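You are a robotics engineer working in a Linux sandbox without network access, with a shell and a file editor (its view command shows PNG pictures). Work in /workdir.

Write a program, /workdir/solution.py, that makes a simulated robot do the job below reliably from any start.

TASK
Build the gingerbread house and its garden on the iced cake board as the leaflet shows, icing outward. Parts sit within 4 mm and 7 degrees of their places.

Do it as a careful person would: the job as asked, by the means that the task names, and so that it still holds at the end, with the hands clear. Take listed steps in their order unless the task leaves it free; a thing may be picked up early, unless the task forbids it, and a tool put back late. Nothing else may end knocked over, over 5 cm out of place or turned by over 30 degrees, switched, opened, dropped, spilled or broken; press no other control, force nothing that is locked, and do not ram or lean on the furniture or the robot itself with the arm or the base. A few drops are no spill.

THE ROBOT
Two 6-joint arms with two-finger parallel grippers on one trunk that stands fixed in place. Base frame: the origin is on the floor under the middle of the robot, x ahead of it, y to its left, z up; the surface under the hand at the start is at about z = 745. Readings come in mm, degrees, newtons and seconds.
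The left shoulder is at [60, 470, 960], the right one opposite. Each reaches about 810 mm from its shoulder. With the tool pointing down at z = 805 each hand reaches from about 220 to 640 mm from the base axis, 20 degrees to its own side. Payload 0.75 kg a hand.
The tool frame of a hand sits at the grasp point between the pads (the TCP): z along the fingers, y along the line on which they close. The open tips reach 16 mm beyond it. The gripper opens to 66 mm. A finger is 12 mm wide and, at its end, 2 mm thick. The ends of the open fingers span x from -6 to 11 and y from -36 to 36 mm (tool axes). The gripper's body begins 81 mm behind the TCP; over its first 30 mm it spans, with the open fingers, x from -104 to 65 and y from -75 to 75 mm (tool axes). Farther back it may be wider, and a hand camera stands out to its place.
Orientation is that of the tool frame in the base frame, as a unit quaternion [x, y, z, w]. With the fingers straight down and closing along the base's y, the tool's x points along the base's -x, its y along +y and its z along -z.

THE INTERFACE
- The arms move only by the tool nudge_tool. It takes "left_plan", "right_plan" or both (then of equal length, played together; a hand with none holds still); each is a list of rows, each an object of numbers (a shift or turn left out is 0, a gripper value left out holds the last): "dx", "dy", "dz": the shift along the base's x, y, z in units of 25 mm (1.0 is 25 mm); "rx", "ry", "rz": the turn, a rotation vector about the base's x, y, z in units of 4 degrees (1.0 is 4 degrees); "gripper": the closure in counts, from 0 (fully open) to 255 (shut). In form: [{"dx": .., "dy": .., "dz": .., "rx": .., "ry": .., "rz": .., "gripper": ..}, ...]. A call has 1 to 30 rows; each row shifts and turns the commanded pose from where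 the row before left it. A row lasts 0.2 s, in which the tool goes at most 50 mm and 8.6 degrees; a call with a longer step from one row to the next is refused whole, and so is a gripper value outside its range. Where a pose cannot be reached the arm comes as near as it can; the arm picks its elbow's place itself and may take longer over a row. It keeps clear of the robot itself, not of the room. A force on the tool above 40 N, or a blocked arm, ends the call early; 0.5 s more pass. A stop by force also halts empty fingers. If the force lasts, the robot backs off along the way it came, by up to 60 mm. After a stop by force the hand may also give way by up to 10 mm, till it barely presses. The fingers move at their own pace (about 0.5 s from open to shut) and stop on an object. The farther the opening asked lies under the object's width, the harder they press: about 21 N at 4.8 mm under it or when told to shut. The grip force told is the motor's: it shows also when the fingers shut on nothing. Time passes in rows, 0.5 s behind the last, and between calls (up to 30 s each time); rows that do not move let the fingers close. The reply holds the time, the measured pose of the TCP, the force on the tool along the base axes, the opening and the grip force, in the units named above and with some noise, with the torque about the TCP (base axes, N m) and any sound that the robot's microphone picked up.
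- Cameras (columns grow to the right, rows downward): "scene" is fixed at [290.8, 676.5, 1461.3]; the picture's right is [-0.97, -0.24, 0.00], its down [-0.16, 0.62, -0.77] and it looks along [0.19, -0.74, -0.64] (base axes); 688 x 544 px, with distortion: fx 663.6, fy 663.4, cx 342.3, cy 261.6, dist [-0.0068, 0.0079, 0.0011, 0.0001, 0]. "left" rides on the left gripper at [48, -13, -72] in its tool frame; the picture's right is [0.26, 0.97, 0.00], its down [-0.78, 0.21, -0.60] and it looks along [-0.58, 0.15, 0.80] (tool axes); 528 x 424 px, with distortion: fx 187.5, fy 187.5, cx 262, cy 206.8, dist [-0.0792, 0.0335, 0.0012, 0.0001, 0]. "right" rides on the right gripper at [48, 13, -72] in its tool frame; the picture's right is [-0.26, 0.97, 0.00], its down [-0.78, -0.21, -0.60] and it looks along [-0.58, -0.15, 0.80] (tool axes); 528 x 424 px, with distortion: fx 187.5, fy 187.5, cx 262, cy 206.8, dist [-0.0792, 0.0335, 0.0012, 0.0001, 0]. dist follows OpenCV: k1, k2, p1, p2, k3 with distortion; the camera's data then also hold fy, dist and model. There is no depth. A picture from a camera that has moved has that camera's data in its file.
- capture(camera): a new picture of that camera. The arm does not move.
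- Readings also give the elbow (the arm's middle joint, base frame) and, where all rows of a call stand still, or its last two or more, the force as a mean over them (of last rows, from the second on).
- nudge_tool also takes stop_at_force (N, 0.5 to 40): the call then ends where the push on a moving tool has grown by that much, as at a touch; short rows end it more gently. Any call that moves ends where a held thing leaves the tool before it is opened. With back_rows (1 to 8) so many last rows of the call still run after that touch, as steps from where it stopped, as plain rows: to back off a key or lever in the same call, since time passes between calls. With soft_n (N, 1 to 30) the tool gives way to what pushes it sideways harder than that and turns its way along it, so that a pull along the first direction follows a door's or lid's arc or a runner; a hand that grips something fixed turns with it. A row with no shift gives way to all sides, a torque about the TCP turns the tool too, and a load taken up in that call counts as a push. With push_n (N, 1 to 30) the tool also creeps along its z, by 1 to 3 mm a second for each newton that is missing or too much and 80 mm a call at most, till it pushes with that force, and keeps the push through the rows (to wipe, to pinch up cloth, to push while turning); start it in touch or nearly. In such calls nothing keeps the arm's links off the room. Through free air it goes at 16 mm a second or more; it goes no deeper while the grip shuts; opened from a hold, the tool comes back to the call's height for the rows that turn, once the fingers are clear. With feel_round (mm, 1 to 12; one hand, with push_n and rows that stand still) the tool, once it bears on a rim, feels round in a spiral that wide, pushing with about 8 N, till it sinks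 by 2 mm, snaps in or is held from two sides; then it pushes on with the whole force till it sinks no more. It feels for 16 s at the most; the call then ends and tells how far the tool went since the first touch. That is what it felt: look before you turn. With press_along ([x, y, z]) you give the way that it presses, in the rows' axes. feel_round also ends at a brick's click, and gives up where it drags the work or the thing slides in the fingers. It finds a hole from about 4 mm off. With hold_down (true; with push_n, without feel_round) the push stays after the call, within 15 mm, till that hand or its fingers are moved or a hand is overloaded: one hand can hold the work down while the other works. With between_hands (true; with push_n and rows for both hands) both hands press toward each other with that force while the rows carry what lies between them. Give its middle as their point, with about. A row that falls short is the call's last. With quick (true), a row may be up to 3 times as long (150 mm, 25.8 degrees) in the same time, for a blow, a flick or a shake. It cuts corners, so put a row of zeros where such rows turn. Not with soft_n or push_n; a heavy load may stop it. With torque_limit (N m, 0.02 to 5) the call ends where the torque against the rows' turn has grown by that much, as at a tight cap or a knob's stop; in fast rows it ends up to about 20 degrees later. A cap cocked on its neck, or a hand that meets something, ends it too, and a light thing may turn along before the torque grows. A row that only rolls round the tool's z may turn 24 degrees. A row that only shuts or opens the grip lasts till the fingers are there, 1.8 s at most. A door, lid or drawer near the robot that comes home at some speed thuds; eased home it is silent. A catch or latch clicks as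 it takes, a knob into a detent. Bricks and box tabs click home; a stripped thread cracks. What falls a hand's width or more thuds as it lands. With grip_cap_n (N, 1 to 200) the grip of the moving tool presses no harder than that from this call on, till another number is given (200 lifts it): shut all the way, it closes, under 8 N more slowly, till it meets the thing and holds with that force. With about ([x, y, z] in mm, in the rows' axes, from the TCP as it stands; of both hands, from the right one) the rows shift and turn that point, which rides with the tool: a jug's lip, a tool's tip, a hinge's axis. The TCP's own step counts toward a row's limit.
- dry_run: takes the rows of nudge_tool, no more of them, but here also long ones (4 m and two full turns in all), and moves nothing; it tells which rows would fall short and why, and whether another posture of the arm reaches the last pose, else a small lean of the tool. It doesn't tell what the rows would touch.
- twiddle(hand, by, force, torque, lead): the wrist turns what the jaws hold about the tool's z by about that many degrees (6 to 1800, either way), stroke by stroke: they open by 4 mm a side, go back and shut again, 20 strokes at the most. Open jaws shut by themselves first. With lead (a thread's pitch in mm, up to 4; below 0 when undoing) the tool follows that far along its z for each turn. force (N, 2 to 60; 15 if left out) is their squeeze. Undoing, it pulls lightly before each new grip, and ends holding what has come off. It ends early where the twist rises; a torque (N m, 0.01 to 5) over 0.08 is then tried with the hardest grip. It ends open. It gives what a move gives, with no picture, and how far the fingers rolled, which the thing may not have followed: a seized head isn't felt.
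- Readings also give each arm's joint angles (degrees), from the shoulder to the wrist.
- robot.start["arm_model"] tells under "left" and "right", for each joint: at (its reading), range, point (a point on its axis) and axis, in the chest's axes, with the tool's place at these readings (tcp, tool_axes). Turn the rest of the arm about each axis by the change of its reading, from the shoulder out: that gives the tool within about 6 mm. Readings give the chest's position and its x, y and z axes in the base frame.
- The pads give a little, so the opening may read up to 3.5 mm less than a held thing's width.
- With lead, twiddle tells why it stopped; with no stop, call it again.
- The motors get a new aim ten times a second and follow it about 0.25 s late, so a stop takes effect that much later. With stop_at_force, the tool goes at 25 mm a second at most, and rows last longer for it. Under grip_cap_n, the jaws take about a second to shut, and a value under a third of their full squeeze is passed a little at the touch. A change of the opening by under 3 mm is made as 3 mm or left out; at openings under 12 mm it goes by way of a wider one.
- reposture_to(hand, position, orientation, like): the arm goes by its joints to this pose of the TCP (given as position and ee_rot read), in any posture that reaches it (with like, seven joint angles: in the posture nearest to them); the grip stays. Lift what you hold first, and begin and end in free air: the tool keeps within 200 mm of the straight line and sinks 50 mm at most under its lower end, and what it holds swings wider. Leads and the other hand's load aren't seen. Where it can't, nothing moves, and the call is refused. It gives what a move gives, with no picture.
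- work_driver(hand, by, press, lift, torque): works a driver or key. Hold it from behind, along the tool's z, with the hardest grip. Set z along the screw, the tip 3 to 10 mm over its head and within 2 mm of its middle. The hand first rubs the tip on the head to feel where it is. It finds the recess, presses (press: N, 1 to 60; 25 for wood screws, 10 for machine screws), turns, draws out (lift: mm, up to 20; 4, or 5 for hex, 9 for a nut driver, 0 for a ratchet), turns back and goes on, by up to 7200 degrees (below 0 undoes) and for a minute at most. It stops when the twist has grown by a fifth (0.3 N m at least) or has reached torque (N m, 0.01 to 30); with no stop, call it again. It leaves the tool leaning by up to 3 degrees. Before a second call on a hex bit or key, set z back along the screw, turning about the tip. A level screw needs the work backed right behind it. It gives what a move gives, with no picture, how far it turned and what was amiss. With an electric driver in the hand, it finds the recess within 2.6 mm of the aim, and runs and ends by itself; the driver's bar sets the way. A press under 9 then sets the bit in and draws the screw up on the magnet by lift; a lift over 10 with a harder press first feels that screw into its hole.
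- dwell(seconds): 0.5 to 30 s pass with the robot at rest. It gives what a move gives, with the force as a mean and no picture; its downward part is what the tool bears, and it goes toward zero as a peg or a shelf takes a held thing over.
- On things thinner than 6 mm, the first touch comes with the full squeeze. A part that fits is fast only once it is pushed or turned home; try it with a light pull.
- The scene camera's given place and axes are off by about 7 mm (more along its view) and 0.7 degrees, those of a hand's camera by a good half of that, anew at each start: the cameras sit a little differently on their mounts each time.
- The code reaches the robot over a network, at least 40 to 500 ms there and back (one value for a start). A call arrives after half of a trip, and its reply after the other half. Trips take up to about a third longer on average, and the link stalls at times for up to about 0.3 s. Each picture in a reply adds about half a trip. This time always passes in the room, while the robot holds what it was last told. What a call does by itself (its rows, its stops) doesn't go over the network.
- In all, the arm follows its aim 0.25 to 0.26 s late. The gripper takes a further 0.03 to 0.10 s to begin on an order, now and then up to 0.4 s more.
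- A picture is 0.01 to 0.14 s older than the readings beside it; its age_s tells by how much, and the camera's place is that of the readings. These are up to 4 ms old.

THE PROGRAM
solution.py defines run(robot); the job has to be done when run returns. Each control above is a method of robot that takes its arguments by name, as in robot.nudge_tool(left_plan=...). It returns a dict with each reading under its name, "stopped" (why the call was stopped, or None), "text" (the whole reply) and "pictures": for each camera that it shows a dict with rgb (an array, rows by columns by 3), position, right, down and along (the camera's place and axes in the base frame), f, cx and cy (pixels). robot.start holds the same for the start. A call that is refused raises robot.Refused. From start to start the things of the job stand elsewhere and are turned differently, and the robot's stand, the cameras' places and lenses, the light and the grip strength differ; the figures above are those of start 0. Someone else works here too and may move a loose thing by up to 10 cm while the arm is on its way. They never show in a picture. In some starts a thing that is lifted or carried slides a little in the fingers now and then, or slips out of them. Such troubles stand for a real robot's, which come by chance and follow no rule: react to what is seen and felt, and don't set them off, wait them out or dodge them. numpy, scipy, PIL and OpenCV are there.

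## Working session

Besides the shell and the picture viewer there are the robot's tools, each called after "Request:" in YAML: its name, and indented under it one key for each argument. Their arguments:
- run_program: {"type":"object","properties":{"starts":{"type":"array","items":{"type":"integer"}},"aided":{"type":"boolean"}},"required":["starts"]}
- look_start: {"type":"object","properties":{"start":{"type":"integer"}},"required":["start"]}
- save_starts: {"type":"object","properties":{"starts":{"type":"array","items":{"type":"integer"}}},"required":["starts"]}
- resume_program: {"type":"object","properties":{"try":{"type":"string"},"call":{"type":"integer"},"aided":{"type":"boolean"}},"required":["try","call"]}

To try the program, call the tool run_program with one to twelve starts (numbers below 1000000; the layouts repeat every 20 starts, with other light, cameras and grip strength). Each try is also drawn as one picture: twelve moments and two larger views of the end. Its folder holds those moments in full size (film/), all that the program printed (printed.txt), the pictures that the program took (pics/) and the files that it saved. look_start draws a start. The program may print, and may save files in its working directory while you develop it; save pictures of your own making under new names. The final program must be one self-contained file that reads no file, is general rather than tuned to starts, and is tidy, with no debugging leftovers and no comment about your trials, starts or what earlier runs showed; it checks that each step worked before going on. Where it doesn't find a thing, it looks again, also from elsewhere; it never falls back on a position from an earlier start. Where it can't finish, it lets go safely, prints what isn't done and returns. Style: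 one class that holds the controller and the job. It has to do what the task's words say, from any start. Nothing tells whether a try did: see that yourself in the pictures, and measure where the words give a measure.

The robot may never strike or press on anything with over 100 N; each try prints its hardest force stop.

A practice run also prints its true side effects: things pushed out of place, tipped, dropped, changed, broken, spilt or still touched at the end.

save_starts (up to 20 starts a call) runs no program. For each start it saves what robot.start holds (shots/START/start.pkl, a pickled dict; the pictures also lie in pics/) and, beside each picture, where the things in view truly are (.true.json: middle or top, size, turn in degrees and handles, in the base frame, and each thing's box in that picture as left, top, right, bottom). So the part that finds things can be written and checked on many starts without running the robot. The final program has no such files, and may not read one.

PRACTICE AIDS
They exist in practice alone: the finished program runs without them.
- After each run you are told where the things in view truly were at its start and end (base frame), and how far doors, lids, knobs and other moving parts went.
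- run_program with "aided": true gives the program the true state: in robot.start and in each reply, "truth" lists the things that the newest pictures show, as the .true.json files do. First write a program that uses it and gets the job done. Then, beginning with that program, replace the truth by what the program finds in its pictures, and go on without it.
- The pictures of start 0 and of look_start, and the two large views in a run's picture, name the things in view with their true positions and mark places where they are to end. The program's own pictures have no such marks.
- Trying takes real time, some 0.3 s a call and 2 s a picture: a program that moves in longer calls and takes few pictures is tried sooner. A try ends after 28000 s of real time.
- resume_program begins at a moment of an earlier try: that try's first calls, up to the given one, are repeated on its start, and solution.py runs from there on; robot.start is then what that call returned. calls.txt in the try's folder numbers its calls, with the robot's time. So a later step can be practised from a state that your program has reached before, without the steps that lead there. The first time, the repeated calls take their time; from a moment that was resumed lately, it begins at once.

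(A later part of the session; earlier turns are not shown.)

```bash
cd /workdir && cat src/h_job.py
```

```text
    # ---- handling

    def holder(self, part):
        return next((arm for arm in self.arms.values() if arm.held is part), None)

    def company(self, part, reach):
        """The part and the things near it."""
        middle = apply(world(part), part.form.middle)
        return [part] + [body for body in self.bodies if body.known and body is not part and body.form is not LEAFLET
                         and not self.holder(body) and box_distance(body.form.box, apply(inv(world(body)), middle)) < reach]

    def confirm(self, arm, part):
        """Looks at a part and its neighbours; one that is not seen where it was is missing."""
        if self.holder(part):
            if self.check_hold(self.holder(part), helpers=[arm]) is False:
                raise Setback(f"the {part.name} is not seen in the fingers")
            return
        bodies = self.company(part, 40)
        verdicts = self.look(arm, bodies)
        if verdicts[0] is False:
            self.lose(next((body for body, found in zip(bodies, verdicts) if body is part.parent and found is False), part))
            raise Setback(f"the {part.name} is not where it was")

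    def leave(self, arm):
        """Takes the hand out of a tight spot by the way that it came."""
        exit_, arm.exit = arm.exit, None
        if exit_ is not None:
            self.glide(arm, exit_, free=not arm.held)
            self.rest(arm)

    def let_go(self, arm):
        arm.held = None
        self.set_gap(arm, arm.grasp.width + PLAY)
        arm.exit = backed(world(arm.tool), arm.grasp.depth + 16)
        self.leave(arm)

    def grips(self, arm):
        return max(arm.grasp.width - 5, 1.5) < arm.gap < arm.grasp.width + 3

    def reach_for(self, arm, part, option, grip, press=0.0):
        """Brings the open fingers round a part, by sight, and shuts them on it."""
        def tool(back):
            return backed(world(part) @ option.G, back)

        pinch, standoff = [apply(option.G, PINCH)], option.depth + 14
        if doubt(self.belief, part, arm.tool, pinch) > 3:
            self.watch(arm, self.company(part, 40), arm.tool, pinch, good=1.5)
            self.confirm(arm, part)
        self.travel(arm, angles_for(arm, tool(standoff + 6)), option.width + PLAY, self.holder(part) is None)
        self.confirm(arm, part)
        arm.grasp, arm.exit, W = option, tool(standoff + 6), gauge(tool(0), [PINCH])
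        self.settle(arm, tool(standoff), W, 1.8)
        self.glide(arm, tool(0))
        self.settle(arm, tool(0), W, 1.1)
        if press:
            self.inch(arm, shifted(tool(0), -Z * press), W, free=False)
        self.set_gap(arm, 0, grip)
        if not self.grips(arm):
            self.let_go(arm)
            raise Setback(f"the fingers missed the {part.name}")

    def take_over(self, arm, part):
        """Notes that a part now rides with the arm, centred and squared up by its fingers."""
        H = inv(world(arm.tool)) @ world(part)
        by_faces = part.form.slabs and abs(H[1, 1]) > 0.7
        if by_faces:
            H = pose(PINCH) @ pose(R=rot(np.cross(H[:3, 1], Y) * np.sign(H[1, 1]))) @ pose(-PINCH) @ H
        middle = apply(H, part.kind.centre if part.form is LOLLIPOP else apply(inv(H), PINCH) * (X + Z if by_faces else Z))
        if not self.holder(part):
            part.haunts = [(part.parent, part.T)]
        set_frame(self.belief, part, shifted(H, -Y * middle[1]), six(1.0, 1.5), arm.tool)
        arm.held, arm.taken, arm.tries = part, part.T, 0

    def check_grasp(self, arm):
        """Calls for a new plan if the part has slid or turned too far in the fingers."""
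        shift, turn = apart(inv(arm.held.T), arm.grasp.G)
        if shift > 7 or turn > 9 * DEG:
            arm.grasp.G = inv(arm.held.T)
            raise Setback(f"the {arm.held.name} has slid in the fingers")

    def check_hold(self, arm, bodies=(), helpers=()):
        """Sees how the part lies in the fingers now, and where some other things are; tells whether the part was found."""
        if not self.grips(arm):
            raise Setback(f"the {arm.held.name} has slipped out")
        loosen(self.belief, arm.held, six(0.6, 0.8))
        views = [self.picture(camera) for camera in (*helpers, arm, None)]
        for view in views:
            self.examine(view, bodies)
        return self.follow(views, arm.held)

    def pick(self, part, option):
        arm = self.arms[option.hand]
        part.misses += 1
        if part.misses > 3:
            self.lose(part)
            part.ghosts, part.haunts, part.misses = part.ghosts + [world(part)], [], 0
            raise Setback(f"that was not the {part.name}")
        self.reach_for(arm, part, option, part.kind.grip)
        self.take_over(arm, part)
        part.misses = 0
        start, arm.exit = world(part), shifted(world(arm.tool), option.way * option.rise)
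        self.leave(arm)
        found = self.check_hold(arm, self.company(part, 80)[1:])
        short = 20 if found is False else option.rise - (world(part) - start)[:3, 3] @ option.way
        if short > 8:
            self.glide(arm, shifted(world(arm.tool), option.way * short), free=False)

    def hand_over(self, part, option):
        giver, taker = self.holder(part), self.arms[option.hand]
        self.travel(giver, angles_for(giver, option.meeting @ inv(part.T)))
        self.check_hold(giver)
        self.reach_for(taker, part, option, part.kind.grip)
        self.take_over(taker, part)
        taker.exit = None
        self.let_go(giver)
        self.check_hold(taker, helpers=[giver])

    def set_down(self, part, option):
        """Lays a part down for the time being."""
        arm = self.holder(part)
        self.travel(arm, angles_for(arm, shifted(option.T, Z * 34) @ inv(part.T)))
        self.check_hold(arm, self.company(part, 120)[1:])
        arm.exit = world(arm.tool)
        self.glide(arm, shifted(option.T, Z * 4) @ inv(part.T))
        self.inch(arm, shifted(option.T, -Z) @ inv(part.T), free=False)
        hang(self.belief, part, None)
        loosen(self.belief, part, six(2, 4))
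        self.let_go(arm)

    def standing(self, part, seat):
        """How high a part's keys stand above a seat on the board, how far aside (in the seat's axes), and its angle to the seat."""
        D = inv(world(self.board) @ seat) @ world(part)
        D = min((D @ turn for turn in symmetries(part.kind)), key=lambda T: -np.trace(T))
        off, way = apply(D, part.kind.keys) - part.kind.keys, part.kind.way
        angle = np.linalg.norm(rotvec(D[:3, :3])) if part.form.slabs else np.arccos(min(D[2, 2], 1))
        return Record(height=np.mean(off @ way), top=np.max(off @ way), aside=off.mean(0) * (way == 0), angle=angle)

    def sits(self, part, seat, drop=0):
        """Whether a part is in a seat, or so close over it that it drops in."""
        stands, (top, aside, angle) = self.standing(part, seat), part.kind.within
        return -4 < stands.top < top + drop and np.linalg.norm(stands.aside) < (part.kind.play if drop else aside) and stands.angle < angle * DEG

    def over_seat(self, part, height, aside=0):
        """The tool's pose that holds a part at a height above its seat."""
        return world(self.board) @ part.seat @ pose(part.kind.way * height + aside) @ part.turn @ inv(part.T)

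    def surroundings(self, part):
        """The board and those of its parts that are near one."""
        return [self.board] + [body for body in self.company(part, part.kind.clear + 90)[1:] if body.parent is self.board]

    def sight(self, part, base):
        """Sees anew, by all cameras, how a part stands to the board and to the parts in their places; tells whether it was found."""
        for body in base[1:]:
            if body.place is not None:
                set_frame(self.belief, body, body.place, six(0.7, 0.4), self.board)
        loosen(self.belief, part, six(0.7, 1.0))
        loosen(self.belief, self.board, six([0.8, 0.8, 0.2], [0.05, 0.05, 0.4]))
        views = [self.picture(camera) for camera in (*self.arms.values(), None)]
        boards = [self.examine(view, base)[0] for view in views]
        if False in boards and True not in boards:
            self.lose(self.board)
            raise Setback("the board is not where it was")
        return self.follow(views, part)

    def sight_well(self, arm, part, base, anew):
        """Has the other hand's camera watch a part that the arm holds over its seat, from elsewhere if it sees too little."""
        way_in = [s for rise in (0, part.kind.clear) for s in hand_solids(arm.hand, self.over_seat(part, rise), 30)]
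        verdicts = []
        loosen(self.belief, part, self.freedom(part) * 0.15)
        for again in range(3):
            self.watch(self.other(arm), [part] + base, self.board, part.kind.keys, way_in, anew=anew or again > 0)
            verdicts.append(self.sight(part, base))
            if verdicts[-1] and doubt(self.belief, part, self.board, part.kind.keys) < 1.1 + 0.5 * again:
                return
        if False in verdicts and True not in verdicts:
            raise Setback(f"the {part.name} is not seen in the fingers")

    def lower(self, part, stop, aside, W):
        """Takes a part down to a height; where it is held back, it is pushed straight along its way.
        Gives how far aside it was each time that it bore on something, or nothing if it got there."""
        arm, kind, force, trail = self.holder(part), part.kind, 0, []
        way = (world(self.board) @ part.seat)[:3, :3] @ kind.way
        while (before := self.standing(part, part.seat).height) > stop + 1:
            step = 1.5 if force else min(max(before - stop, 3), 8 if kind.engage + 8 < before < kind.clear - 5 else 4.5)
            give = yielding(arm, apply(world(part), kind.keys.mean(0)), -way * force)
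            self.inch(arm, self.over_seat(part, before - step, aside), W, False, give)
            trail.append(stands := self.standing(part, part.seat))
            if before - stands.height > 1.3:
                aside, force = stands.aside if force else aside, 0
            elif force >= kind.push or stands.height < 1.5:
                return [each.aside for each in trail if each.height < stands.height + 1.2]
            else:
                force += 2.5
        return []

    def put(self, part, option):
        """Lowers a part into its place under the eyes of all cameras, and lets it go there.
        Where it does not go in, it is tried wherever the place is then most likely to be."""
        arm, kind, part.seat, part.turn = self.holder(part), part.kind, option.place, option.turn
        spotter, way = self.other(arm), (world(self.board) @ part.seat)[:3, :3] @ kind.way
        arm.tries += 1
        self.travel(arm, angles_for(arm, self.over_seat(part, kind.clear + 22)))
        base, arm.exit, part.haunts = self.surroundings(part), world(arm.tool), [(self.board, part.seat)]
        self.check_hold(arm, base)
        guesses, touches = SCATTER @ np.eye(3)[kind.way == 0], []
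        pointing = (inv(world(self.board) @ part.seat) @ world(arm.tool))[:3, 2] * (X + Y)
        likeliest = -pointing / max(np.linalg.norm(pointing), 0.5) * STEM_DRIFT * (part.form is LOLLIPOP)
        for attempt in range(12):
            self.rest(arm)
            if not self.grips(arm):
                raise Setback(f"the {part.name} has slipped out")
            if attempt % 6 == 0 or self.sight(part, base) is False:
                self.sight_well(arm, part, base, attempt > 0)
                odds = (1 + np.sum((guesses - likeliest) ** 2, 1) / 4) ** -2
            if attempt and self.sits(part, part.seat, kind.drop):
                break
            self.check_grasp(arm)
            stands = self.standing(part, part.seat)
            hover = stands.height if attempt else kind.clear + 3
            if touches:
                hover += 4.5
                misses = np.sum(((guesses - np.array(touches + [stands.aside])[:, None]) / kind.play) ** 4, 2)
                odds = odds * (1 - 0.92 * np.exp(-misses.min(0)))
                self.inch(arm, shifted(world(arm.tool), way * 5), free=False)
            chance = np.exp(-np.sum(((guesses[:, None] - guesses) / kind.play) ** 2, 2)) @ odds
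            aside = guesses[np.argmax(chance)] if stands.height > kind.engage - 5 else 0
            W = gauge(world(arm.tool), apply(part.T, kind.keys), way)
            self.settle(arm, self.over_seat(part, hover, aside), W, 0.85 if hover < kind.engage + 12 else 1.2, hover > kind.clear)
            touches = self.lower(part, kind.engage + 3.5 if hover > kind.engage + 12 else kind.drop or -3, aside, W)
        else:
            raise Setback(f"the {part.name} does not go in")
        if part.form is LOLLIPOP:
            self.settle(arm, self.over_seat(part, 0), gauge(world(arm.tool), [part.T[:3, 3]]), 0.8, False)
        hang(self.belief, part, self.board)
        if kind.drop:
            part.T = shifted(part.T, -Z * (self.standing(part, part.seat).height - 0.5))
            loosen(self.belief, part, six(kind.drop / 4, 0))
        self.let_go(arm)
        self.check_seat(part, base, spotter)
        part.place = option.place

    def check_seat(self, part, base, spotter):
        """Sees that a part still sits in its seat with the hand off it; where it seems not to, looks again from elsewhere."""
        for again in range(3):
            if again:
                self.watch(spotter, [part] + base, self.board, part.kind.keys, anew=True)
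            loosen(self.belief, part, six(1.0, 1.2))
            found = self.sight(part, base)
            sure = found and doubt(self.belief, part, self.board, part.kind.keys) < 1.3
            if (sure or again and found is not False) and self.sits(part, part.seat):
                return
        if found is False or self.standing(part, part.seat).height < -7:
            self.lose(part)
        raise Setback(f"the {part.name} does not sit in its place")

    def slide(self, body, goal):
        """Slides the empty board or a rack over the table to a pose."""
        for _ in range(4):
            start, (handle, grasps) = world(body), handle_grasps(body.form, self.rng)
            if arrived(start, goal):
                return
            end = between(start, goal, 125 / max(apart(start, goal)[0], 125))
            skew = np.abs(np.cross(grasps.lever @ start[:3, :3].T, unit(end[:3, 3] - start[:3, 3]))[:, 2])
            offers = [make_offer(arm, handle, grasps, start[None], Z, 0) for arm in self.arms.values()]
            for offer in offers:
                offer.cost = offer.cost + strain(offer.arm, end @ grasps.G) + skew / 30
            things, fixed = crowd(self.solids([body]) + BOUNDS), crowd(self.solids(self.family(body)) + BOUNDS)
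            options = [o for offer in offers for o in free_options(offer, things, 6) if slack(hand_solids(o.hand, end @ o.G, 30), fixed) > 0]
            if not options:
                raise Setback(f"no grasp slides the {body.name}")
            option = min(options, key=lambda o: o.cost)
< truncated lines 273-327 >
...ip(givers, takes) if cost < limit - 1.5 else ():
                lay = make_offer(giver, kind, grasps, T @ turns, Z, 34)
                plan = direct_options(take, lay, things, limit - cost) if take else cheapest([None, o] for o in free_options(lay, things, 3))
                if plan:
                    plan[-1].cost += cost
                    best = cheapest([best, plan])
        if best:
            vars(best[-1]).update(place=None, cost=best[-1].cost + STOPOVER_COST)
        return best

    def short_fall(self, part):
        """Options that let go of a part as low as the hand gets, if it cannot be laid down as it lies in the fingers."""
        kind, arm, things, best = part.kind, self.holder(part), crowd(self.solids([part]) + BOUNDS), None
        grasps = gathered(kind, [self.held_grasp(arm)])
        for rest in sorted(resting_poses(kind, world(self.board), self.front, things, self.rng), key=lambda T: remoteness(arm.hand, T))[:25]:
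            T, fall = poses_over(kind, rest, self.rng)
            offer = make_offer(arm, kind, grasps, T, Z, 34)
            offer.cost += fall[:, None] / 3
            best = cheapest([best] + [[None, o] for o in free_options(offer, things, 2, 12)])
        if best:
            best[-1].place = None
        return best

    def free_places(self, name):
        return [place for place in dict(STEPS)[name] if not any(part.place is place for part in self.parts(name))]

    def plan(self, part, place, ahead=False):
        """Options that bring a part to a place on the board, or nearer to it: one to take it, and one for each grasp after that.
        Planned ahead, they are for the time when the part's step is due, except for those that only lay it down."""
        kind, board, arm, things = part.kind, world(self.board), self.holder(part), self.solids([part])
        if ahead:
            things = [s for s in things if s.body.parent is None] + others_built(board, part.name, place)
        things, grasps = crowd(things + BOUNDS), sample_grasps(kind, self.rng)
        gives = self.give_offers(kind, grasps, board @ place)
        if arm:
            held, takes = [self.held_grasp(arm)], []
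            offer = self.give_offers(kind, gathered(kind, held), board @ place, [arm])[0]
            offer.cost += 3 * max(arm.tries - 1, 0)
            plan = cheapest([None, o] for o in free_options(offer, things))
        else:
            held, takes = [], self.take_offers(kind, grasps, world(part), part.parent is self.board)
            plan = cheapest(direct_options(take, give, things) for take, give in zip(takes, gives))
        if cost_of(plan) > 5.5 and (kind.form.slabs or kind.form is STICK):
            takes, gives = ([o for offer in offers for o in free_options(offer, things, 120, 320, kind.form.radius / 4)] for offers in (takes, gives))
            plan = cheapest([plan, relay_options(self.arms, kind, held + takes, gives, things, self.rng)])
        elif cost_of(plan) > 5.5 and (not plan or part.stopovers < 4):
            gives = [o for offer in gives for o in free_options(offer, things)]
            plan = cheapest([plan, gives and self.stopover(part, [solid(BOARD, board)] * ahead, gives, things)])
            far_hand = max(HANDS, key=lambda hand: remoteness(hand, world(part)))
            if cost_of(plan) > 6.5 and any(o.hand == far_hand for o in gives):
                plan = self.stopover(part, (), as_options(sample_grasps(kind, self.rng, 40), far_hand)) or plan
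        if plan and not hasattr(plan[-1], "place"):
            plan[-1].place, plan[-1].turn = place, inv(board @ place @ pose(kind.way * kind.drop)) @ plan[-1].T
        return plan

    def carry_out(self, part, plan):
        if not plan:
            if self.holder(part):
                self.holder(part).tries += 1
            raise Setback(f"no grasp brings the {part.name} to its place")
        if not self.holder(part):
            self.pick(part, plan[0])
        for option in plan[1:]:
            arm = self.holder(part)
            self.check_grasp(arm)
            if option.hand != arm.hand:
                self.hand_over(part, option)
        part.stopovers += plan[-1].place is None
        if plan[-1].place is None:
            self.set_down(part, plan[-1])
        else:
            self.put(part, plan[-1])

    def access(self, board, name, place):
        """What it costs to give a part into a place last of its step, with the board at that pose and grasps to spare."""
        kind, built, costs = KINDS[name], crowd([solid(BOARD, board)] + others_built(board, name, place)), [12] * 3
        if id(place) not in self.studies:
            self.studies[id(place)] = sample_grasps(kind, self.rng, 1500 if kind.form.slabs else 600), {hand: {} for hand in HANDS}
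        grasps, checked = self.studies[id(place)]
        for offer in self.give_offers(kind, grasps, board @ place):
            offer.checked = checked[offer.arm.hand]
            costs += [o.cost + 0.7 * (o.hand == "left") for o in free_options(offer, built, 4, 60, 15)]
        return sorted(costs)[:3] @ np.array([0.55, 0.3, 0.15])

    def room_for(self, body, goal):
        """How much room the other boards and racks, with what they bear, leave a thing on its way to a pose."""
        fixed = [s for s in self.solids(self.family(body)) if not s.body.kind or s.body.parent]
        return slack(lane(body.form, world(body), goal)[1:], crowd(fixed + BOUNDS, -np.inf), 15)

    def working_pose(self):
        """A pose of the board, not far from its own, in which all places are within easy reach."""
        start, tasks = world(self.board), [(name, place) for name, places in STEPS[4:] for place in places]
        pulls = np.unique(np.linspace(0, max(start[0, 3] - self.front - 60, 0), 8))
        moves = itertools.product(-pulls, np.arange(-180, 181, 30), (0, -15, 15, -30, 30))
        best, least = start, np.inf
        for bother, x, y, turn in sorted((np.hypot(x, y) / 160 + abs(turn) / 30 + 0.6 * any((x, y, turn)), x, y, turn) for x, y, turn in moves):
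            board, worst = shifted(start, (x, y, 0)) @ flat(0, 0, turn * DEG, 0), 0
            if bother + 0.8 > least:
                break
            room = self.room_for(self.board, board) if bother else 15
            bother += np.inf if room < 3 else (15 - room) / 20
            for task in list(tasks):
                if bother + worst >= least:
                    break
                cost = self.access(board, *task)
                if cost > worst:
                    worst, tasks = cost, [task] + [other for other in tasks if other is not task]
            if bother + worst < least:
                best, least = board, bother + worst
        return best

    def reach_cost(self, part, move=0):
        grasps = sample_grasps(part.kind, self.rng, 800)
        return min(offer.cost.min() for offer in self.take_offers(part.kind, grasps, shifted(world(part), move)))

    def rack_pose(self, rack):
        """The nearest pose of a rack in which all that it bears is within easy reach."""
        start, parts = world(rack), self.family(rack)[1:]
        axis = start[:3, 1] * -np.sign(start[0, 1])
        for pull, way in itertools.product(range(25, 130, 15), (axis, -X)):
            goal = shifted(start, way * pull)
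            if self.room_for(rack, goal) > 2 and all(self.reach_cost(part, way * (pull - 12)) < EASY for part in parts):
                return goal
        return start

    # ---- the job

    def clear(self, room, but=None):
        """Lays aside the loose sweets that take up some room."""
        for part in self.bodies:
            if part.kind and part.parent is None and part is not but and slack([solid(part.form, world(part), margin=10)], crowd(room, -np.inf)) < 0:
                plan = self.stopover(part, room)
                if plan:
                    self.carry_out(part, plan)

    def fetch(self, body, goal):
        """Slides a thing to a pose, having laid aside the sweets that are in its way; tells whether it had to."""
        if arrived(world(body), goal):
            return False
        self.clear(lane(body.form, world(body), goal)[1:])
        self.slide(body, goal)
        return True

    def prepare(self):
        """Slides the empty board to where its places are within reach. Sweets that would have to be laid down on the way to their
        places are laid ready now, while nothing stands between the arms."""
        while self.board_moves:
            self.board_goal = self.working_pose() if self.board_goal is None else self.board_goal
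            moved = self.fetch(self.board, self.board_goal)
            self.board_goal, self.board_moves = None, (self.board_moves - 1) * moved
        for name, places in STEPS[7:]:
            for part, place in zip(self.parts(name), places):
                while part.stopovers < 3 and (plan := self.plan(part, place, ahead=True)) and plan[-1].place is None:
                    self.carry_out(part, plan)
        self.prepared = True

    def free_hands(self):
        """Takes the hands out of tight spots after a setback, and notes what has left them."""
        for arm in self.arms.values():
            if arm.held and not self.grips(arm):
                self.lose(arm.held)
            if arm.exit is not None and not arm.held:
                self.set_gap(arm, arm.grasp.width + PLAY)
            self.leave(arm)

    def lay_down(self):
        """Empties the hands onto a free spot, where what they held is to be seen anew."""
        for part in [arm.held for arm in self.arms.values() if arm.held]:
            self.carry_out(part, self.stopover(part) or self.short_fall(part))
            self.lose(part)

    def recover(self):
        """Frees the hands and finds what is missing. A sweet that is not due or will not go in is laid down, to be taken anew."""
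        self.free_hands()
        if any(arm.held and not arm.held.form.slabs and (arm.tries > 1 or arm.held is not self.due) for arm in self.arms.values()):
            self.lay_down()
        self.find_missing()

    def next_task(self):
        """The part and the place that are due, or None."""
        for name, places in STEPS:
            parts = self.parts(name)
            for part in parts:
                if part.place is None and part.parent is self.board:
                    part.place = next((place for place in self.free_places(name) if self.sits(part, place)), None)
            free = self.free_places(name)
            if free:
                if len(free) > 1 and name not in self.orders:
                    self.orders[name] = max(free, key=lambda place: self.access(world(self.board), name, place))
                place = self.orders[name] if len(free) > 1 else free[0]
                ranks = [(not self.holder(part), part.parent is not self.board, part.parent is None and meant is not place, k)
                         for k, (part, meant) in enumerate(zip(parts, places)) if part.place is None]
                return parts[min(ranks)[-1]], place
        return None

    def recheck(self, part):
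        """Takes a close look at a part that seems to have left its place; if it has, and it bears no other, it is due again."""
        part.seat, part.place = part.place, None
        set_frame(self.belief, part, part.seat, six(1.0, 1.2), self.board)
        try:
            self.check_seat(part, self.surroundings(part), min(self.arms.values(), key=lambda arm: remoteness(arm.hand, world(part))))
        except Setback:
            if part.kind.colour not in ("ginger", "green"):
                raise
            part.stuck = part.known = True
            set_frame(self.belief, part, part.seat, six(1.0, 1.2), self.board)
        part.place = part.seat

    def inspect(self):
        """Looks the work over from several sides."""
        parts = self.family(self.board)[1:]
        points, weight, verdicts = np.array([apply(world(part), part.form.middle) for part in parts]), np.ones(len(parts)), []
        for part in parts:
            set_frame(self.belief, part, part.place, six(1.5, 2.0), self.board)
        for _ in range(3):
            view, seen = self.overlook(points, weight)
            weight *= 1 - 0.85 * seen
            verdicts.append(self.examine(view, [self.board] + parts)[1:])
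        for part, found in zip(parts, zip(*verdicts)):
            if not part.stuck and (False in found and True not in found or not self.sits(part, part.place)):
                self.recheck(part)

    def advance(self):
        """Does the next piece of the job; tells whether there was one."""
        self.recover()
        if not self.homes:
            self.homes = [(body, world(body)) for body in self.bodies if body.name.endswith("rack")]
            self.front = min(apply(s.T, s.form.balls[:, :3])[:, 0].min() for s in self.solids())
        if not self.prepared:
            self.prepare()
        task = self.next_task()
        if task:
            part, place = task
            self.due = part
            if any(part.parent is rack for rack, _ in self.homes) and self.reach_cost(part) > EASY:
                self.fetch(part.parent, self.rack_pose(part.parent))
            if not self.holder(part):
                self.clear([solid(part.form, world(self.board) @ place)], part)
            perched = part.name.endswith("gumdrop") and part.parent is self.board
            plan, self.inspected = perched and self.stopover(part) or self.plan(part, place) or self.plan(part, place), False
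            if not plan and part.parent is self.board and part.seat is place:
                part.place, part.stuck = place, True
            else:
                self.carry_out(part, plan)
            return True
        for rack, home in self.homes:
            if apart(world(rack), home)[0] > 35:
                self.fetch(rack, home)
        if self.inspected:
            return False
        self.inspect()
        self.inspected = True
        return True

    def build(self):
        """Goes on with the job as long as it gets anywhere, and ends with the hands empty and clear."""
        most, patience = 0, PATIENCE
        while patience:
            try:
                if not self.advance():
                    break
            except Setback as setback:
                print(f"Setback: {setback}.")
            placed = sum(body.place is not None for body in self.bodies)
            most, patience = max(most, placed), PATIENCE if placed > most else patience - 1
        for action in [self.free_hands, self.lay_down] * 3 + [lambda arm=arm: self.retire(arm) for arm in self.arms.values()] * 2:
            try:
                action()
            except Setback as setback:
                print(f"Setback: {setback}.")
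        undone = [body.name for body in self.bodies if body.kind and (body.place is None or body.stuck)]
        print("Not in place: " + ", ".join(undone) + "." if undone else "The house and its garden are built.")


def run(robot):
    Builder(robot).build()
```

```bash
cd /workdir && cat src/e_find.py && cat src/c_vision.py && cat vw.py
```

```text
# ---------------------------------------------------------------- finding things anywhere on the table
# A probe holds, for each colour of a thing, points that have it and points beside them that do not.

# Bounds of x, y and yaw for the parts, for the boards and racks, and for the leaflet, which faces the robot from behind them.
PART_AREA = np.array([(235, -615, -np.pi), (790, 450, np.pi)])
HOLDER_AREA = np.array([(290, -560, -np.pi), (730, 440, np.pi)])
LEAFLET_AREA = np.array([(600, -400, -135 * DEG), (860, 400, -45 * DEG)])
NEAR_BEADS = shape(rods=[rod(r.a, r.b, r.radius + 4, r.colour) for r in BEADS.rods])


def make_probe(solids, rng):
    pieces = [(s, family, piece) for s in solids for family in ("slabs", "rods", "hulls") for piece in getattr(s.form, family)]
    probe = {}
    for colour in sorted({piece.colour for _, _, piece in pieces}):
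        own = [(s.T, shape(**{family: [piece]})) for s, family, piece in pieces if piece.colour == colour]
        pairs = []
        for T, form in own:
            a, b = rng.choice(apply(T, form.balls[:, :3]), (2, max(len(form.balls), 300 // len(own))))
            broad = np.linalg.eigh(np.cov(a.T) + np.diag([40, 40, 0]))[1][:, 1:]
            within = a + unit(b - a) * np.minimum(np.linalg.norm(b - a, axis=1), 30)[:, None] * rng.uniform(0.2, 0.8, (len(a), 1))
            pairs.append(np.stack([within, a + rng.normal(0, 16, (len(a), 2)) @ broad.T], 1))
        within, beside = rng.choice(np.concatenate(pairs), 1200).transpose(1, 0, 2)
        gap = np.min([distance(form, apply(inv(T), beside)) for T, form in own], 0)
        count = np.clip(sum(len(form.balls) for _, form in own) // 3, 36, 150)
        probe[colour] = within[:count], rng.choice(beside[(gap > 5) & (gap < 22)], count)
    return probe


def explained(view, scene, step=4):
    """A coarse map of the colours of known things in a view."""
    h, w = view.rgb.shape[:2]
    pixels = np.stack(np.meshgrid(np.arange(step // 2, w, step), np.arange(step // 2, h, step)), -1)
    hit = first_hit(view, scene, rays(view, pixels))[1].reshape(pixels.shape[:2])
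    return np.array(["print" if s.form is LEAFLET else s.colour for s in scene] + [""])[hit]


def pixel_map(view, coarse):
    return cv2.resize(cv2.dilate(coarse.astype(np.float32), np.ones((3, 3))), view.rgb.shape[1::-1])


def ring_round(form, rest, rng):
    """Points on the ground round a thing that rests in that pose."""
    points = lifted(rng.uniform(-1, 1, (3000, 2)) * (np.abs(form.box).max() + 16), 0)
    gap = distance(form, apply(inv(rest), points + Z * 4))
    return points[(gap > 7) & (gap < 16)][:24]


def spot(view, probe, ring, known, level, area, rng, count=16000):
    """The places (x, y, yaw) in an area at which a probe fits a view best, each with its score from 0 to 1.
    A thing with a ring is small: it may lie on the boards, and has bare ground or known things round it."""
    def share(image, points, places):
        c, s, (x, y, z) = np.cos(places[:, 2:]), np.sin(places[:, 2:]), points.T
        points = np.stack([places[:, :1] + c * x - s * y, places[:, 1:2] + s * x + c * y, level(places)[:, None] + z], -1)
        uv = project(view, points).reshape(len(places), -1, 2)
        return np.mean(lookup(image, uv) * inside(view, uv), 1)

    def scores(places, blur, used):
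        total = 0
        for colour, (within, beside) in probe.items():
            image = cv2.GaussianBlur(images[colour], (0, 0), blur)
            total = total + share(image, within[:used], places) - share(image, beside[:used], places)
        return total / len(probe) * (1 if ring is None else share(ground, ring, places))

    taken = ~np.isin(known, ("",) if ring is None else ("", "wood", "icing"))
    images = {colour: likeness(view, "red" if colour == "stripes" else colour) * (1 - pixel_map(view, taken | (known == colour)))
              for colour in probe}
    ground = np.maximum(likeness(view, "table"), pixel_map(view, known != ""))
    radius = max(np.linalg.norm(within[:, :2], axis=1).max() for within, _ in probe.values())
    places = rng.uniform(*area, (count, 3))
    for blur, spread, kept in ((6, 16, 120), (4, 10, 60), (3, 5, 30), (2, 3, 20), (1.2, 2, 12), (1, 0, 8)):
        score = scores(places, min(blur, radius / 6), 24 if len(places) == count else None)
        order, best = np.argsort(-score)[:3000], []
        while len(order) and len(best) < kept:
            best.append(order[0])
            gap = places[order] - places[order[0]]
            order = order[np.hypot(gap[:, 0], gap[:, 1]) + np.abs(wrap(gap[:, 2])) * radius * (radius > 20) > 28]
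        found = list(zip(places[best], score[best]))
        trials = places[best] + rng.normal(0, spread, (2400 // kept, len(best), 3)) * [1, 1, 1.3 / radius]
        places = np.r_[places[best], trials.reshape(-1, 3)]
        places = places[np.all((places[:, :2] >= area[0, :2]) & (places[:, :2] <= area[1, :2]), 1)]
    return found


def lying_poses(form):
    """The poses in which a thing rests on a level top."""
    if form is LOLLIPOP:
        return [pose(Z * 11, rot(X * 79.9 * DEG))]
    if form is STICK:
        return [shifted(UPRIGHT, Z * 6)]
    if any(form is kind.form for kind in KINDS.values()) and form.slabs:
        return [pose()] + [pose(Z * 3.5, rot(X * side * 90 * DEG)) @ pose(-form.middle) for side in (-1, 1)]
    return [pose(-Z * form.box[0, 2].round())]


# ---------------------------------------------------------------- cameras

def camera_pose(picture):
    u, _, vt = np.linalg.svd(np.array([picture["right"], picture["down"], picture["along"]], float).T)
    return pose(picture["position"], u @ vt)


def make_view(picture):
    K = np.array([[picture["f"], 0, picture["cx"]], [0, picture.get("fy", picture["f"]), picture["cy"]], [0, 0, 1.0]])
    rgb = np.asarray(picture["rgb"], np.float32)
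    return Record(rgb=rgb, tones=tone(cv2.GaussianBlur(rgb, (0, 0), 0.7)), maps={}, K=K, T=camera_pose(picture),
                  dist=np.array(picture.get("dist", np.zeros(5)), float))


def to_pixels(view, c):
    """Pixels of points given in the camera's axes; those out of the lens's field land far outside."""
    depth = np.maximum(c[:, 2], 1e-6)
    x, y = c[:, 0] / depth, c[:, 1] / depth
    r = np.minimum(x * x + y * y, 9.0)
    k1, k2, p1, p2, k3 = view.dist
    gain = 1 + r * (k1 + r * (k2 + r * k3))
    u = x * gain + 2 * p1 * x * y + p2 * (r + 2 * x * x)
    v = y * gain + p1 * (r + 2 * y * y) + 2 * p2 * x * y
    return np.clip(np.stack([u * view.K[0, 0] + view.K[0, 2], v * view.K[1, 1] + view.K[1, 2]], 1), -2e4, 2e4)


def project(view, points):
    return to_pixels(view, apply(inv(view.T), np.reshape(points, (-1, 3))))


def rays(view, pixels):
    pixels = np.asarray(pixels, float).reshape(-1, 1, 2)
    n = cv2.undistortPointsIter(pixels, view.K, view.dist, None, None, (1, 12, 0)).reshape(-1, 2)
    return unit(np.c_[n, np.ones(len(n))]) @ view.T[:3, :3].T


def on_level(view, pixels, z):
    d = rays(view, pixels)
    return view.T[:3, 3] + d * ((z - view.T[2, 3]) / np.minimum(d[:, 2], -1e-3))[:, None]


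def inside(view, pixels, margin=2):
    h, w = view.rgb.shape[:2]
    u, v = pixels[..., 0], pixels[..., 1]
    return (u >= margin) & (v >= margin) & (u <= w - 1 - margin) & (v <= h - 1 - margin)


def lookup(image, pixels):
    """Values of an image at an array of pixels, interpolated."""
    maps = pixels.reshape(-1, 2).astype(np.float32)
    padded = np.zeros((-(-max(len(maps), 1) // 512) * 512, 2), np.float32)
    padded[:len(maps)] = maps
    values = cv2.remap(image, padded.reshape(-1, 512, 2), None, cv2.INTER_LINEAR, borderMode=cv2.BORDER_REPLICATE)
    return values.reshape((-1,) + image.shape[2:])[:len(maps)].reshape(pixels.shape[:-1] + image.shape[2:])



"usage: vw.py run idx... -> v/o.png with belief overlays"
from dev import *
FORMS={'board':BOARD,'leaflet':LEAFLET,**{n:f for n,(f,_) in HOLDERS.items()},**{n:k.form for n,k in KINDS.items()}}
def load(run):
    V=[]
    with open(f'/workdir/runs/{run}/views.pkl','rb') as f:
        while 1:
            try: V.append(pickle.load(f))
            except EOFError: return V
def toview(d):
    rgb=cv2.imdecode(d['jpg'],1).astype('float32'); return Record(rgb=rgb,tones=tone(cv2.GaussianBlur(rgb,(0,0),.7)),maps={},K=d['K'],dist=d['dist'],T=d['T'],cam=d['cam'])
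def scene_of(d):
    b=new_belief(); B=[new_frame(b,T,six(0,0),name=n,form=FORMS[n],colour=KINDS[n].colour if n in KINDS else 'icing' if n=='board' else 'wood') for n,T in d['bodies']]
    S=[solid(x.form,x.T,x.colour,x) for x in B]
    for h,(T,gap,q) in d['arms'].items(): S+=hand_solids(h,T,gap)+arm_solids(h,q)
    return B,S
def overlay(d,focus=None,size=130,s=3):
    v=toview(d); B,S=scene_of(d); im=cv2.resize(v.rgb[...,::-1].astype('uint8'),None,fx=s,fy=s,interpolation=cv2.INTER_CUBIC)
    for b in B:
        if b.name=='leaflet': continue
        e=visible_edges(v,b,S)
        if len(e.uv)<3: continue
        measure_edges(v,e,2.5); good=(e.merit>.2)&(np.abs(misses(v,e)[0])<1.3)
        for u,g in zip(e.uv,good): cv2.circle(im,tuple(map(int,(u+.5)*s)),1,(255,255,0) if g else (255,0,255),-1)
    if focus:
        c=[b for b in B if b.name.startswith(focus.rstrip('12'))][-1 if focus[-1]=='2' else 0]; u=project(v,apply(c.T,c.form.middle))[0]
        x,y=[int(np.clip(u[k]-size,0,v.rgb.shape[1-k]-2*size)*s) for k in(0,1)]; im=im[y:y+2*size*s,x:x+2*size*s]
    return im
if __name__=='__main__':
    ims=[]; cache={}; run=None; focus=None; size=100; cols=3
    for a in sys.argv[1:]:
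        if '_start' in a: run=a; V=load(a)
        elif a[0]=='@': focus=a[1:] or None
        elif a[0]=='s': size=int(a[1:])
        elif a[0]=='c': cols=int(a[1:])
        else: im=overlay(V[int(a)],focus,size); im=cv2.resize(im,None,fx=1500/cols/im.shape[1],fy=1500/cols/im.shape[1],interpolation=cv2.INTER_AREA); cv2.putText(im,a,(5,20),0,.6,(0,255,255),2); ims.append(im)
    mont(ims,'/workdir/v/o.png',cols)
```

```bash
cd /workdir && OMP_NUM_THREADS=1 python vw.py 022_start100 3 && ls runs/022_start100 && head -c 5000 runs/022_start100/log.txt
```

```text
aims.pkl
calls.txt
film
film.png
log.txt
pics
printed.txt
sb0.pkl
sb1.pkl
sb2.pkl
sb3.pkl
sb4.pkl
sb5.pkl
sb6.pkl
sb7.pkl
si0256.pkl
si0272.pkl
si0283.pkl
si0296.pkl
si0328.pkl
si0338.pkl
si0350.pkl
si0414.pkl
si0426.pkl
si0438.pkl
si0450.pkl
si0513.pkl
si0524.pkl
si0539.pkl
si0549.pkl
si0579.pkl
si0592.pkl
si0602.pkl
si0613.pkl
si0670.pkl
si0683.pkl
si0692.pkl
si0723.pkl
si0731.pkl
si0740.pkl
si0768.pkl
si0778.pkl
si0790.pkl
si0821.pkl
si0832.pkl
si0844.pkl
si0875.pkl
si0882.pkl
si0895.pkl
si0910.pkl
si0921.pkl
si0983.pkl
si0996.pkl
si1013.pkl
si1025.pkl
solution.py
st0000.pkl
st0044.pkl
st0086.pkl
st0128.pkl
st0171.pkl
st0299.pkl
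st0353.pkl
st0453.pkl
st0552.pkl
st0616.pkl
st0695.pkl
st0743.pkl
st0793.pkl
st0847.pkl
st0878.pkl
st0924.pkl
st1028.pkl
st1031.pkl
st1078.pkl
st1119.pkl
start.pkl
views.pkl
   0.0 DRILL kind 0
   0.0 V0 s 
   0.0 #1 retire left
   0.0  #1 travel left 
  15.8 #3 retire right
  15.8  #3 travel right 
  21.3 V1 s board 416/458 0.2; leaflet 179/184 0.1; panel rac 89/90 0.4; wall 31/38 0.4; wall 30/38 0.4; door gabl 39/45 0.4; window ga 56/61 0.4; roof 46/55 0.3; roof 49/58 0.3; candy boa 81/88 1.5; stick 21/35 1.5
  21.3 V2 s board 411/450 0.1; leaflet 180/184 0.1; panel rac 88/89 0.3; wall 34/38 0.4; wall 33/38 0.4; door gabl 35/45 0.4; window ga 59/63 0.3; roof 43/55 0.3; roof 50/57 0.2; tree rack 61/61 0.2; green tre 16/17 0.2; green tre 16/16 0.2; white tre 17/19 0.2; white tre 17/21 0.3; candy boa 79/80 0.5; stick 21/35 0.6
  21.3 #7 retire left
  21.3 #7 retire right
  21.3 V3 s board 410/450 0.1; leaflet 182/184 0.1; panel rac 89/90 0.2; wall 32/38 0.2; wall 31/38 0.2; door gabl 37/45 0.2; window ga 58/60 0.2; roof 41/53 0.2; roof 50/57 0.2; tree rack 61/61 0.2; green tre 16/17 0.2; green tre 16/17 0.2; white tre 17/19 0.2; white tre 17/21 0.2; candy boa 78/79 0.5; stick 24/35 0.6
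  21.3 #8 overlook  
  21.3  #8 travel right 
  37.2 V4 r board 557/566 14.3; leaflet 66/76 20.2; panel rac 27/27 20.9; wall 40/46 22.1; wall 24/31 21.7; tree rack 34/39 15.8; green tre 11/12 15.2
  37.2 V5 s board 399/450 0.1; leaflet 180/183 0.1; panel rac 89/89 0.1; wall 27/38 0.2; wall 30/38 0.2; door gabl 38/45 0.2; window ga 60/63 0.1; roof 42/53 0.1; roof 50/57 0.2; tree rack 36/37 0.1; white tre 9/11 0.1; white tre 7/10 0.1; candy boa 34/35 0.3
  37.2 #11 overlook  
  37.2  #11 travel right 
  47.0 V6 r board 222/235 3.7; leaflet 60/60 4.7; panel rac 12/14 6.6; roof 21/23 6.9; tree rack 33/40 3.5; green tre 15/16 3.0; candy boa 105/105 4.6; stick 29/29 4.8; yellow gu 29/29 3.7; green gum 18/18 4.8
  47.0 V7 s board 414/453 0.1; leaflet 178/183 0.1; panel rac 87/90 0.1; wall 33/38 0.2; wall 32/38 0.1; door gabl 38/45 0.1; window ga 59/62 0.1; roof 48/54 0.1; roof 52/57 0.1; tree rack 61/61 0.1; green tre 16/17 0.0; green tre 14/16 0.2; white tre 17/19 0.1; white tre 17/21 0.2; candy boa 79/80 0.1; stick 23/35 0.1; yellow gu 10/10 0.3
  47.0 #14 overlook  
  47.0  #14 travel right 
  58.2 V8 r board 358/444 1.2; leaflet 65/73 1.3; panel rac 44/44 1.1; wall 19/19 1.1; wall 16/17 1.1; door gabl 9/11 1.1; roof 23/24 1.1
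  58.2 V9 s board 398/437 0.0; leaflet 181/184 0.1; panel rac 87/90 0.1; wall 31/38 0.1; wall 30/38 0.1; door gabl 38/45 0.1; window ga 55/61 0.1; roof 46/55 0.1; roof 51/57 0.1; tree rack 36/36 0.1; green tre 14/15 0.1; green tre 16/16 0.1; white tre 15/19 0.1; white tre 17/21 0.2; candy boa 52/52 0.2; stick 22/35 0.2; yellow gu 10/10 0.1
  58.2 #17 overlook  
  58.2  #17 travel left 
  72.3 V10 l board 44/49 9.4; leaflet 61/70 18.2; panel rac 80/82 8.4; wall 31/36 8.3; wall 12/16 8.3; door gabl 13/14 9.3; window ga 55/59 9.7; roof 56/60 10.0; roof 66/75 10.8; white tre 7/10 14.7
  72.3 V11 s board 399/439 0.0; leaflet 179/184 0.1; panel rac 90/90 0.1; wall 35/38 0.1; wall 33/38 0.1; door gabl 40/46 0.1; window ga 56/62 0.1; roof 47/53 0.1; roof 50/56 0.1; tree rack 35/35 0.1; green tre 11/12 0.1; green tre 16/16 0.1; white tre 15/19 0.1; white tre 17/21 0.1; candy boa 52/52 0.1; stick 23/35 0.1; yellow gu 10/10 0.1
  72.3 #21 overlook  
  72.3  #21 travel right 
  85.2 V12 r board 223/225 2.2; leaflet 22/25 4.1; panel rac 0/23! 2.4; tree rack 73/77 2.4; green tre 65/66 2.0; green tre 65/87 2.4; white tre 24/41 2.5; white tre 29/32 2.7; candy boa 28/28 2.1; stick 39/45 2.4
  85.2 V13 s board 420/458 0.2; leaflet 180/184 3.8; panel rac 90/90 0.1; wall 35/38 0.1; wall 30/38 0.1; door gabl 41/46 0.1; window ga 58/62 0.1; roof 49/55 0.1; roof 49/57 0.1; tree rack 61/61 0.2; green tre 17/17 0.1; green tre 17/17 0.2; white tre 18/19 0.2; white tre 17/21 0.3; candy boa 79/80 0.1; stick 23/35 0.1; yellow gu 10/10 0.1
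  85.2 #25 overlook  
  85.2  #25 travel right 
  95.1 V14 r board 96/97 2.1; tree rack 97/98 1.9; green tre 24/24 1.7; green tre 37/45 1.8; white tre 32/42 1.9; white tre 40/42 2.0; candy boa 119/146 1.8; stick 50/59 1.8; green gum 17/17 2.3
  95.1 V15 s board 410/460 0.1; leaflet 181/184 0.2; panel rac 89/90 0.1; wall 35/38 0.1; wall 33/38 0.1; door gabl 38/46 0.1; window ga 58/62 0.1; roof 47/55 0.1; roof 50/57 0.1; tree rack 61/61 0.0; green tre 17/17 0.0; green tre 17/17 0.0; white tre 17/19 0.0; white tre 17/20 0.0; candy boa 50/51 0.1; stick 22/35 0.1; yellow gu 10/10 0.0
  95.1 #28 overlook  
  95.1  #28 travel left 
 104.6 V16 l board 300/320 2.0; leaflet 19/19 3.3; panel rac 63/63 2.0; wall 17/21 1.6; wall 25/28 1.7; door gabl 54/58 1.7; window ga 44/57 1.8; roof 40/57 2.1; roof 66/72 2.2; tree rack 40/40 2.6; green tre 18/24 2.2; green tre 30/37 2.4; white tre 24/25 2.6; candy boa 14/14 2.5; stick 8/17! 2.7
 104.6 V17 s board 404/453 0.1; leaflet 179/184 0.2; panel rac 81/81 0.1; wall 34/38 0.1; wall 32/38 0.1; door gabl 35/39 0.1; window ga 55/57 0.1; roof 43/53 0.1; roof 51/56 0.1; tree rack 61/61 0.0; green tre 17/17 0.0; green tre 17/17 0.0; white tre 16/19 
```

View /workdir/v/o.png

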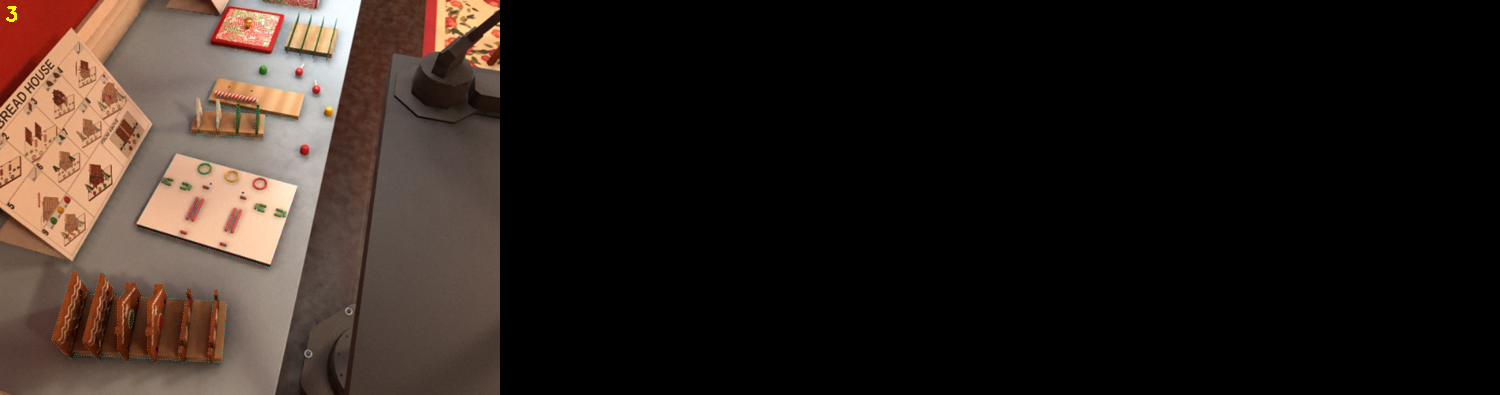

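```bash
cd /workdir && cat runs/022_start100/printed.txt | head -30; cat t32.py; cat st.py; grep -n "stem_share" -A14 src/d_fit.py | head -60
```

```text
Not in place: lollipop, lollip | placed 11 setbacks 19 calls 1122 cpu 738
"replay of the finder over stored views, in order: t32.py run..."
from t28 import *
for run in sys.argv[1:]:
    V=load(run); seen=set(); V=[d for d in V[:12] if not(d['call'] in seen or seen.add(d['call']))][:8]
    G=[t['centre'] for d in load(run)[:40] for t in d['truth'] or [] if t['name']=='green gumdrop']; out=[]; t0=time.process_time()
    b,v,L=setup(run,V[0],0); P=[(n,M(T)) for n,T in L['parts']]+[('green gumdrop',pose(g)) for g in G[:1]]+list(zip(('board','panel rack','tree rack','candy board','leaflet'),map(M,[L['B']]+L['racks'])))
    for rank in range(3):
        for i,d in enumerate(V):
            todo=[x for x in b.bodies if not x.known and x.parent is None and bool(x.kind)+(x.name=='red gumdrop')==rank]
            if not todo: break
            v=toview(d); set_frame(b.belief,b.overseer,v.T,six(8,1 if i==0 else 2.5)); v.frame=b.overseer
            A=[s for h,(T,gap,q) in d['arms'].items() for s in hand_solids(h,T,gap)+arm_solids(h,q)]; b.scene=lambda:b.solids()+A
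            b.examine(v,[s.body for s in b.solids()])
            for x in todo:
                b.seek(v,x,.8-.02*i)
                if x.known:
                    W=world(x); e,a=min([(np.linalg.norm((W-T)[:2,3]),abs(wrap(yaw_of(W)-yaw_of(T)))/DEG) for n,T in P if n==x.name] or [(0,0)])
                    out.append('%s@%d'%(x.name[:3],i)+('(%d,%d,%d)'%(*W[:2,3],yaw_of(W)/DEG) if x.name=='leaflet' else '!!%d/%d'%(e,a) if e>25 or a>10 and not x.kind else ''))
    print(run,'%.0fs'%(time.process_time()-t0),*out,'MISSING',[x.name for x in b.bodies if not x.known and x.parent is None],flush=True)
"from st import *: source + hooks, for looking into dumped states"
import sys,os
from build import source
os.makedirs('/tmp/pl',exist_ok=True); os.chdir('/tmp/pl')
open('/workdir/_all.py','w').write(source(['/workdir/hooks.py']))
exec(compile(source(['/workdir/hooks.py']),'/workdir/_all.py','exec'))
LOG=sys.stdout
def nm(s): return getattr(s.body,'name',None) or s.colour
164:def stem_share(groups, least):
165-    """The share of a lollipop's stem that was found, where at least so many of its points should show."""
166-    good = np.concatenate([edges.good[edges.colours == "white"] for edges in groups] + [[]])
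167-    return good.sum() / max(len(good), least), len(good)
168-
169-
170-def stem_verdict(groups):
171-    """Whether a lollipop's stem was found, or None if too little of it should show."""
172:    share, sought = stem_share(groups, 1)
173-    return None if sought < 8 else bool(share > 0.45)
174-
175-
176-def votes(groups, own):
177-    """The votes for a part's pose, and all votes. Each view has a limited say on each colour: a small one if it is from the
178-    camera on the part's own hand, which sees it edge-on, and a large one on a lollipop's stem."""
179-    total = np.zeros(2)
180-    for edges in groups:
181-        for colour in np.unique(edges.colours):
182-            good = edges.good[(edges.colours == colour) & (edges.good | ~edges.dark)]
183-            say = (0.3 if edges.view.frame is own else 1) * (3 if edges.body.form is LOLLIPOP and colour == "white" else 1)
184-            total += np.array([good.sum(), len(good)]) * say * 25 / max(len(good), 25)
185-    return total
186-
```

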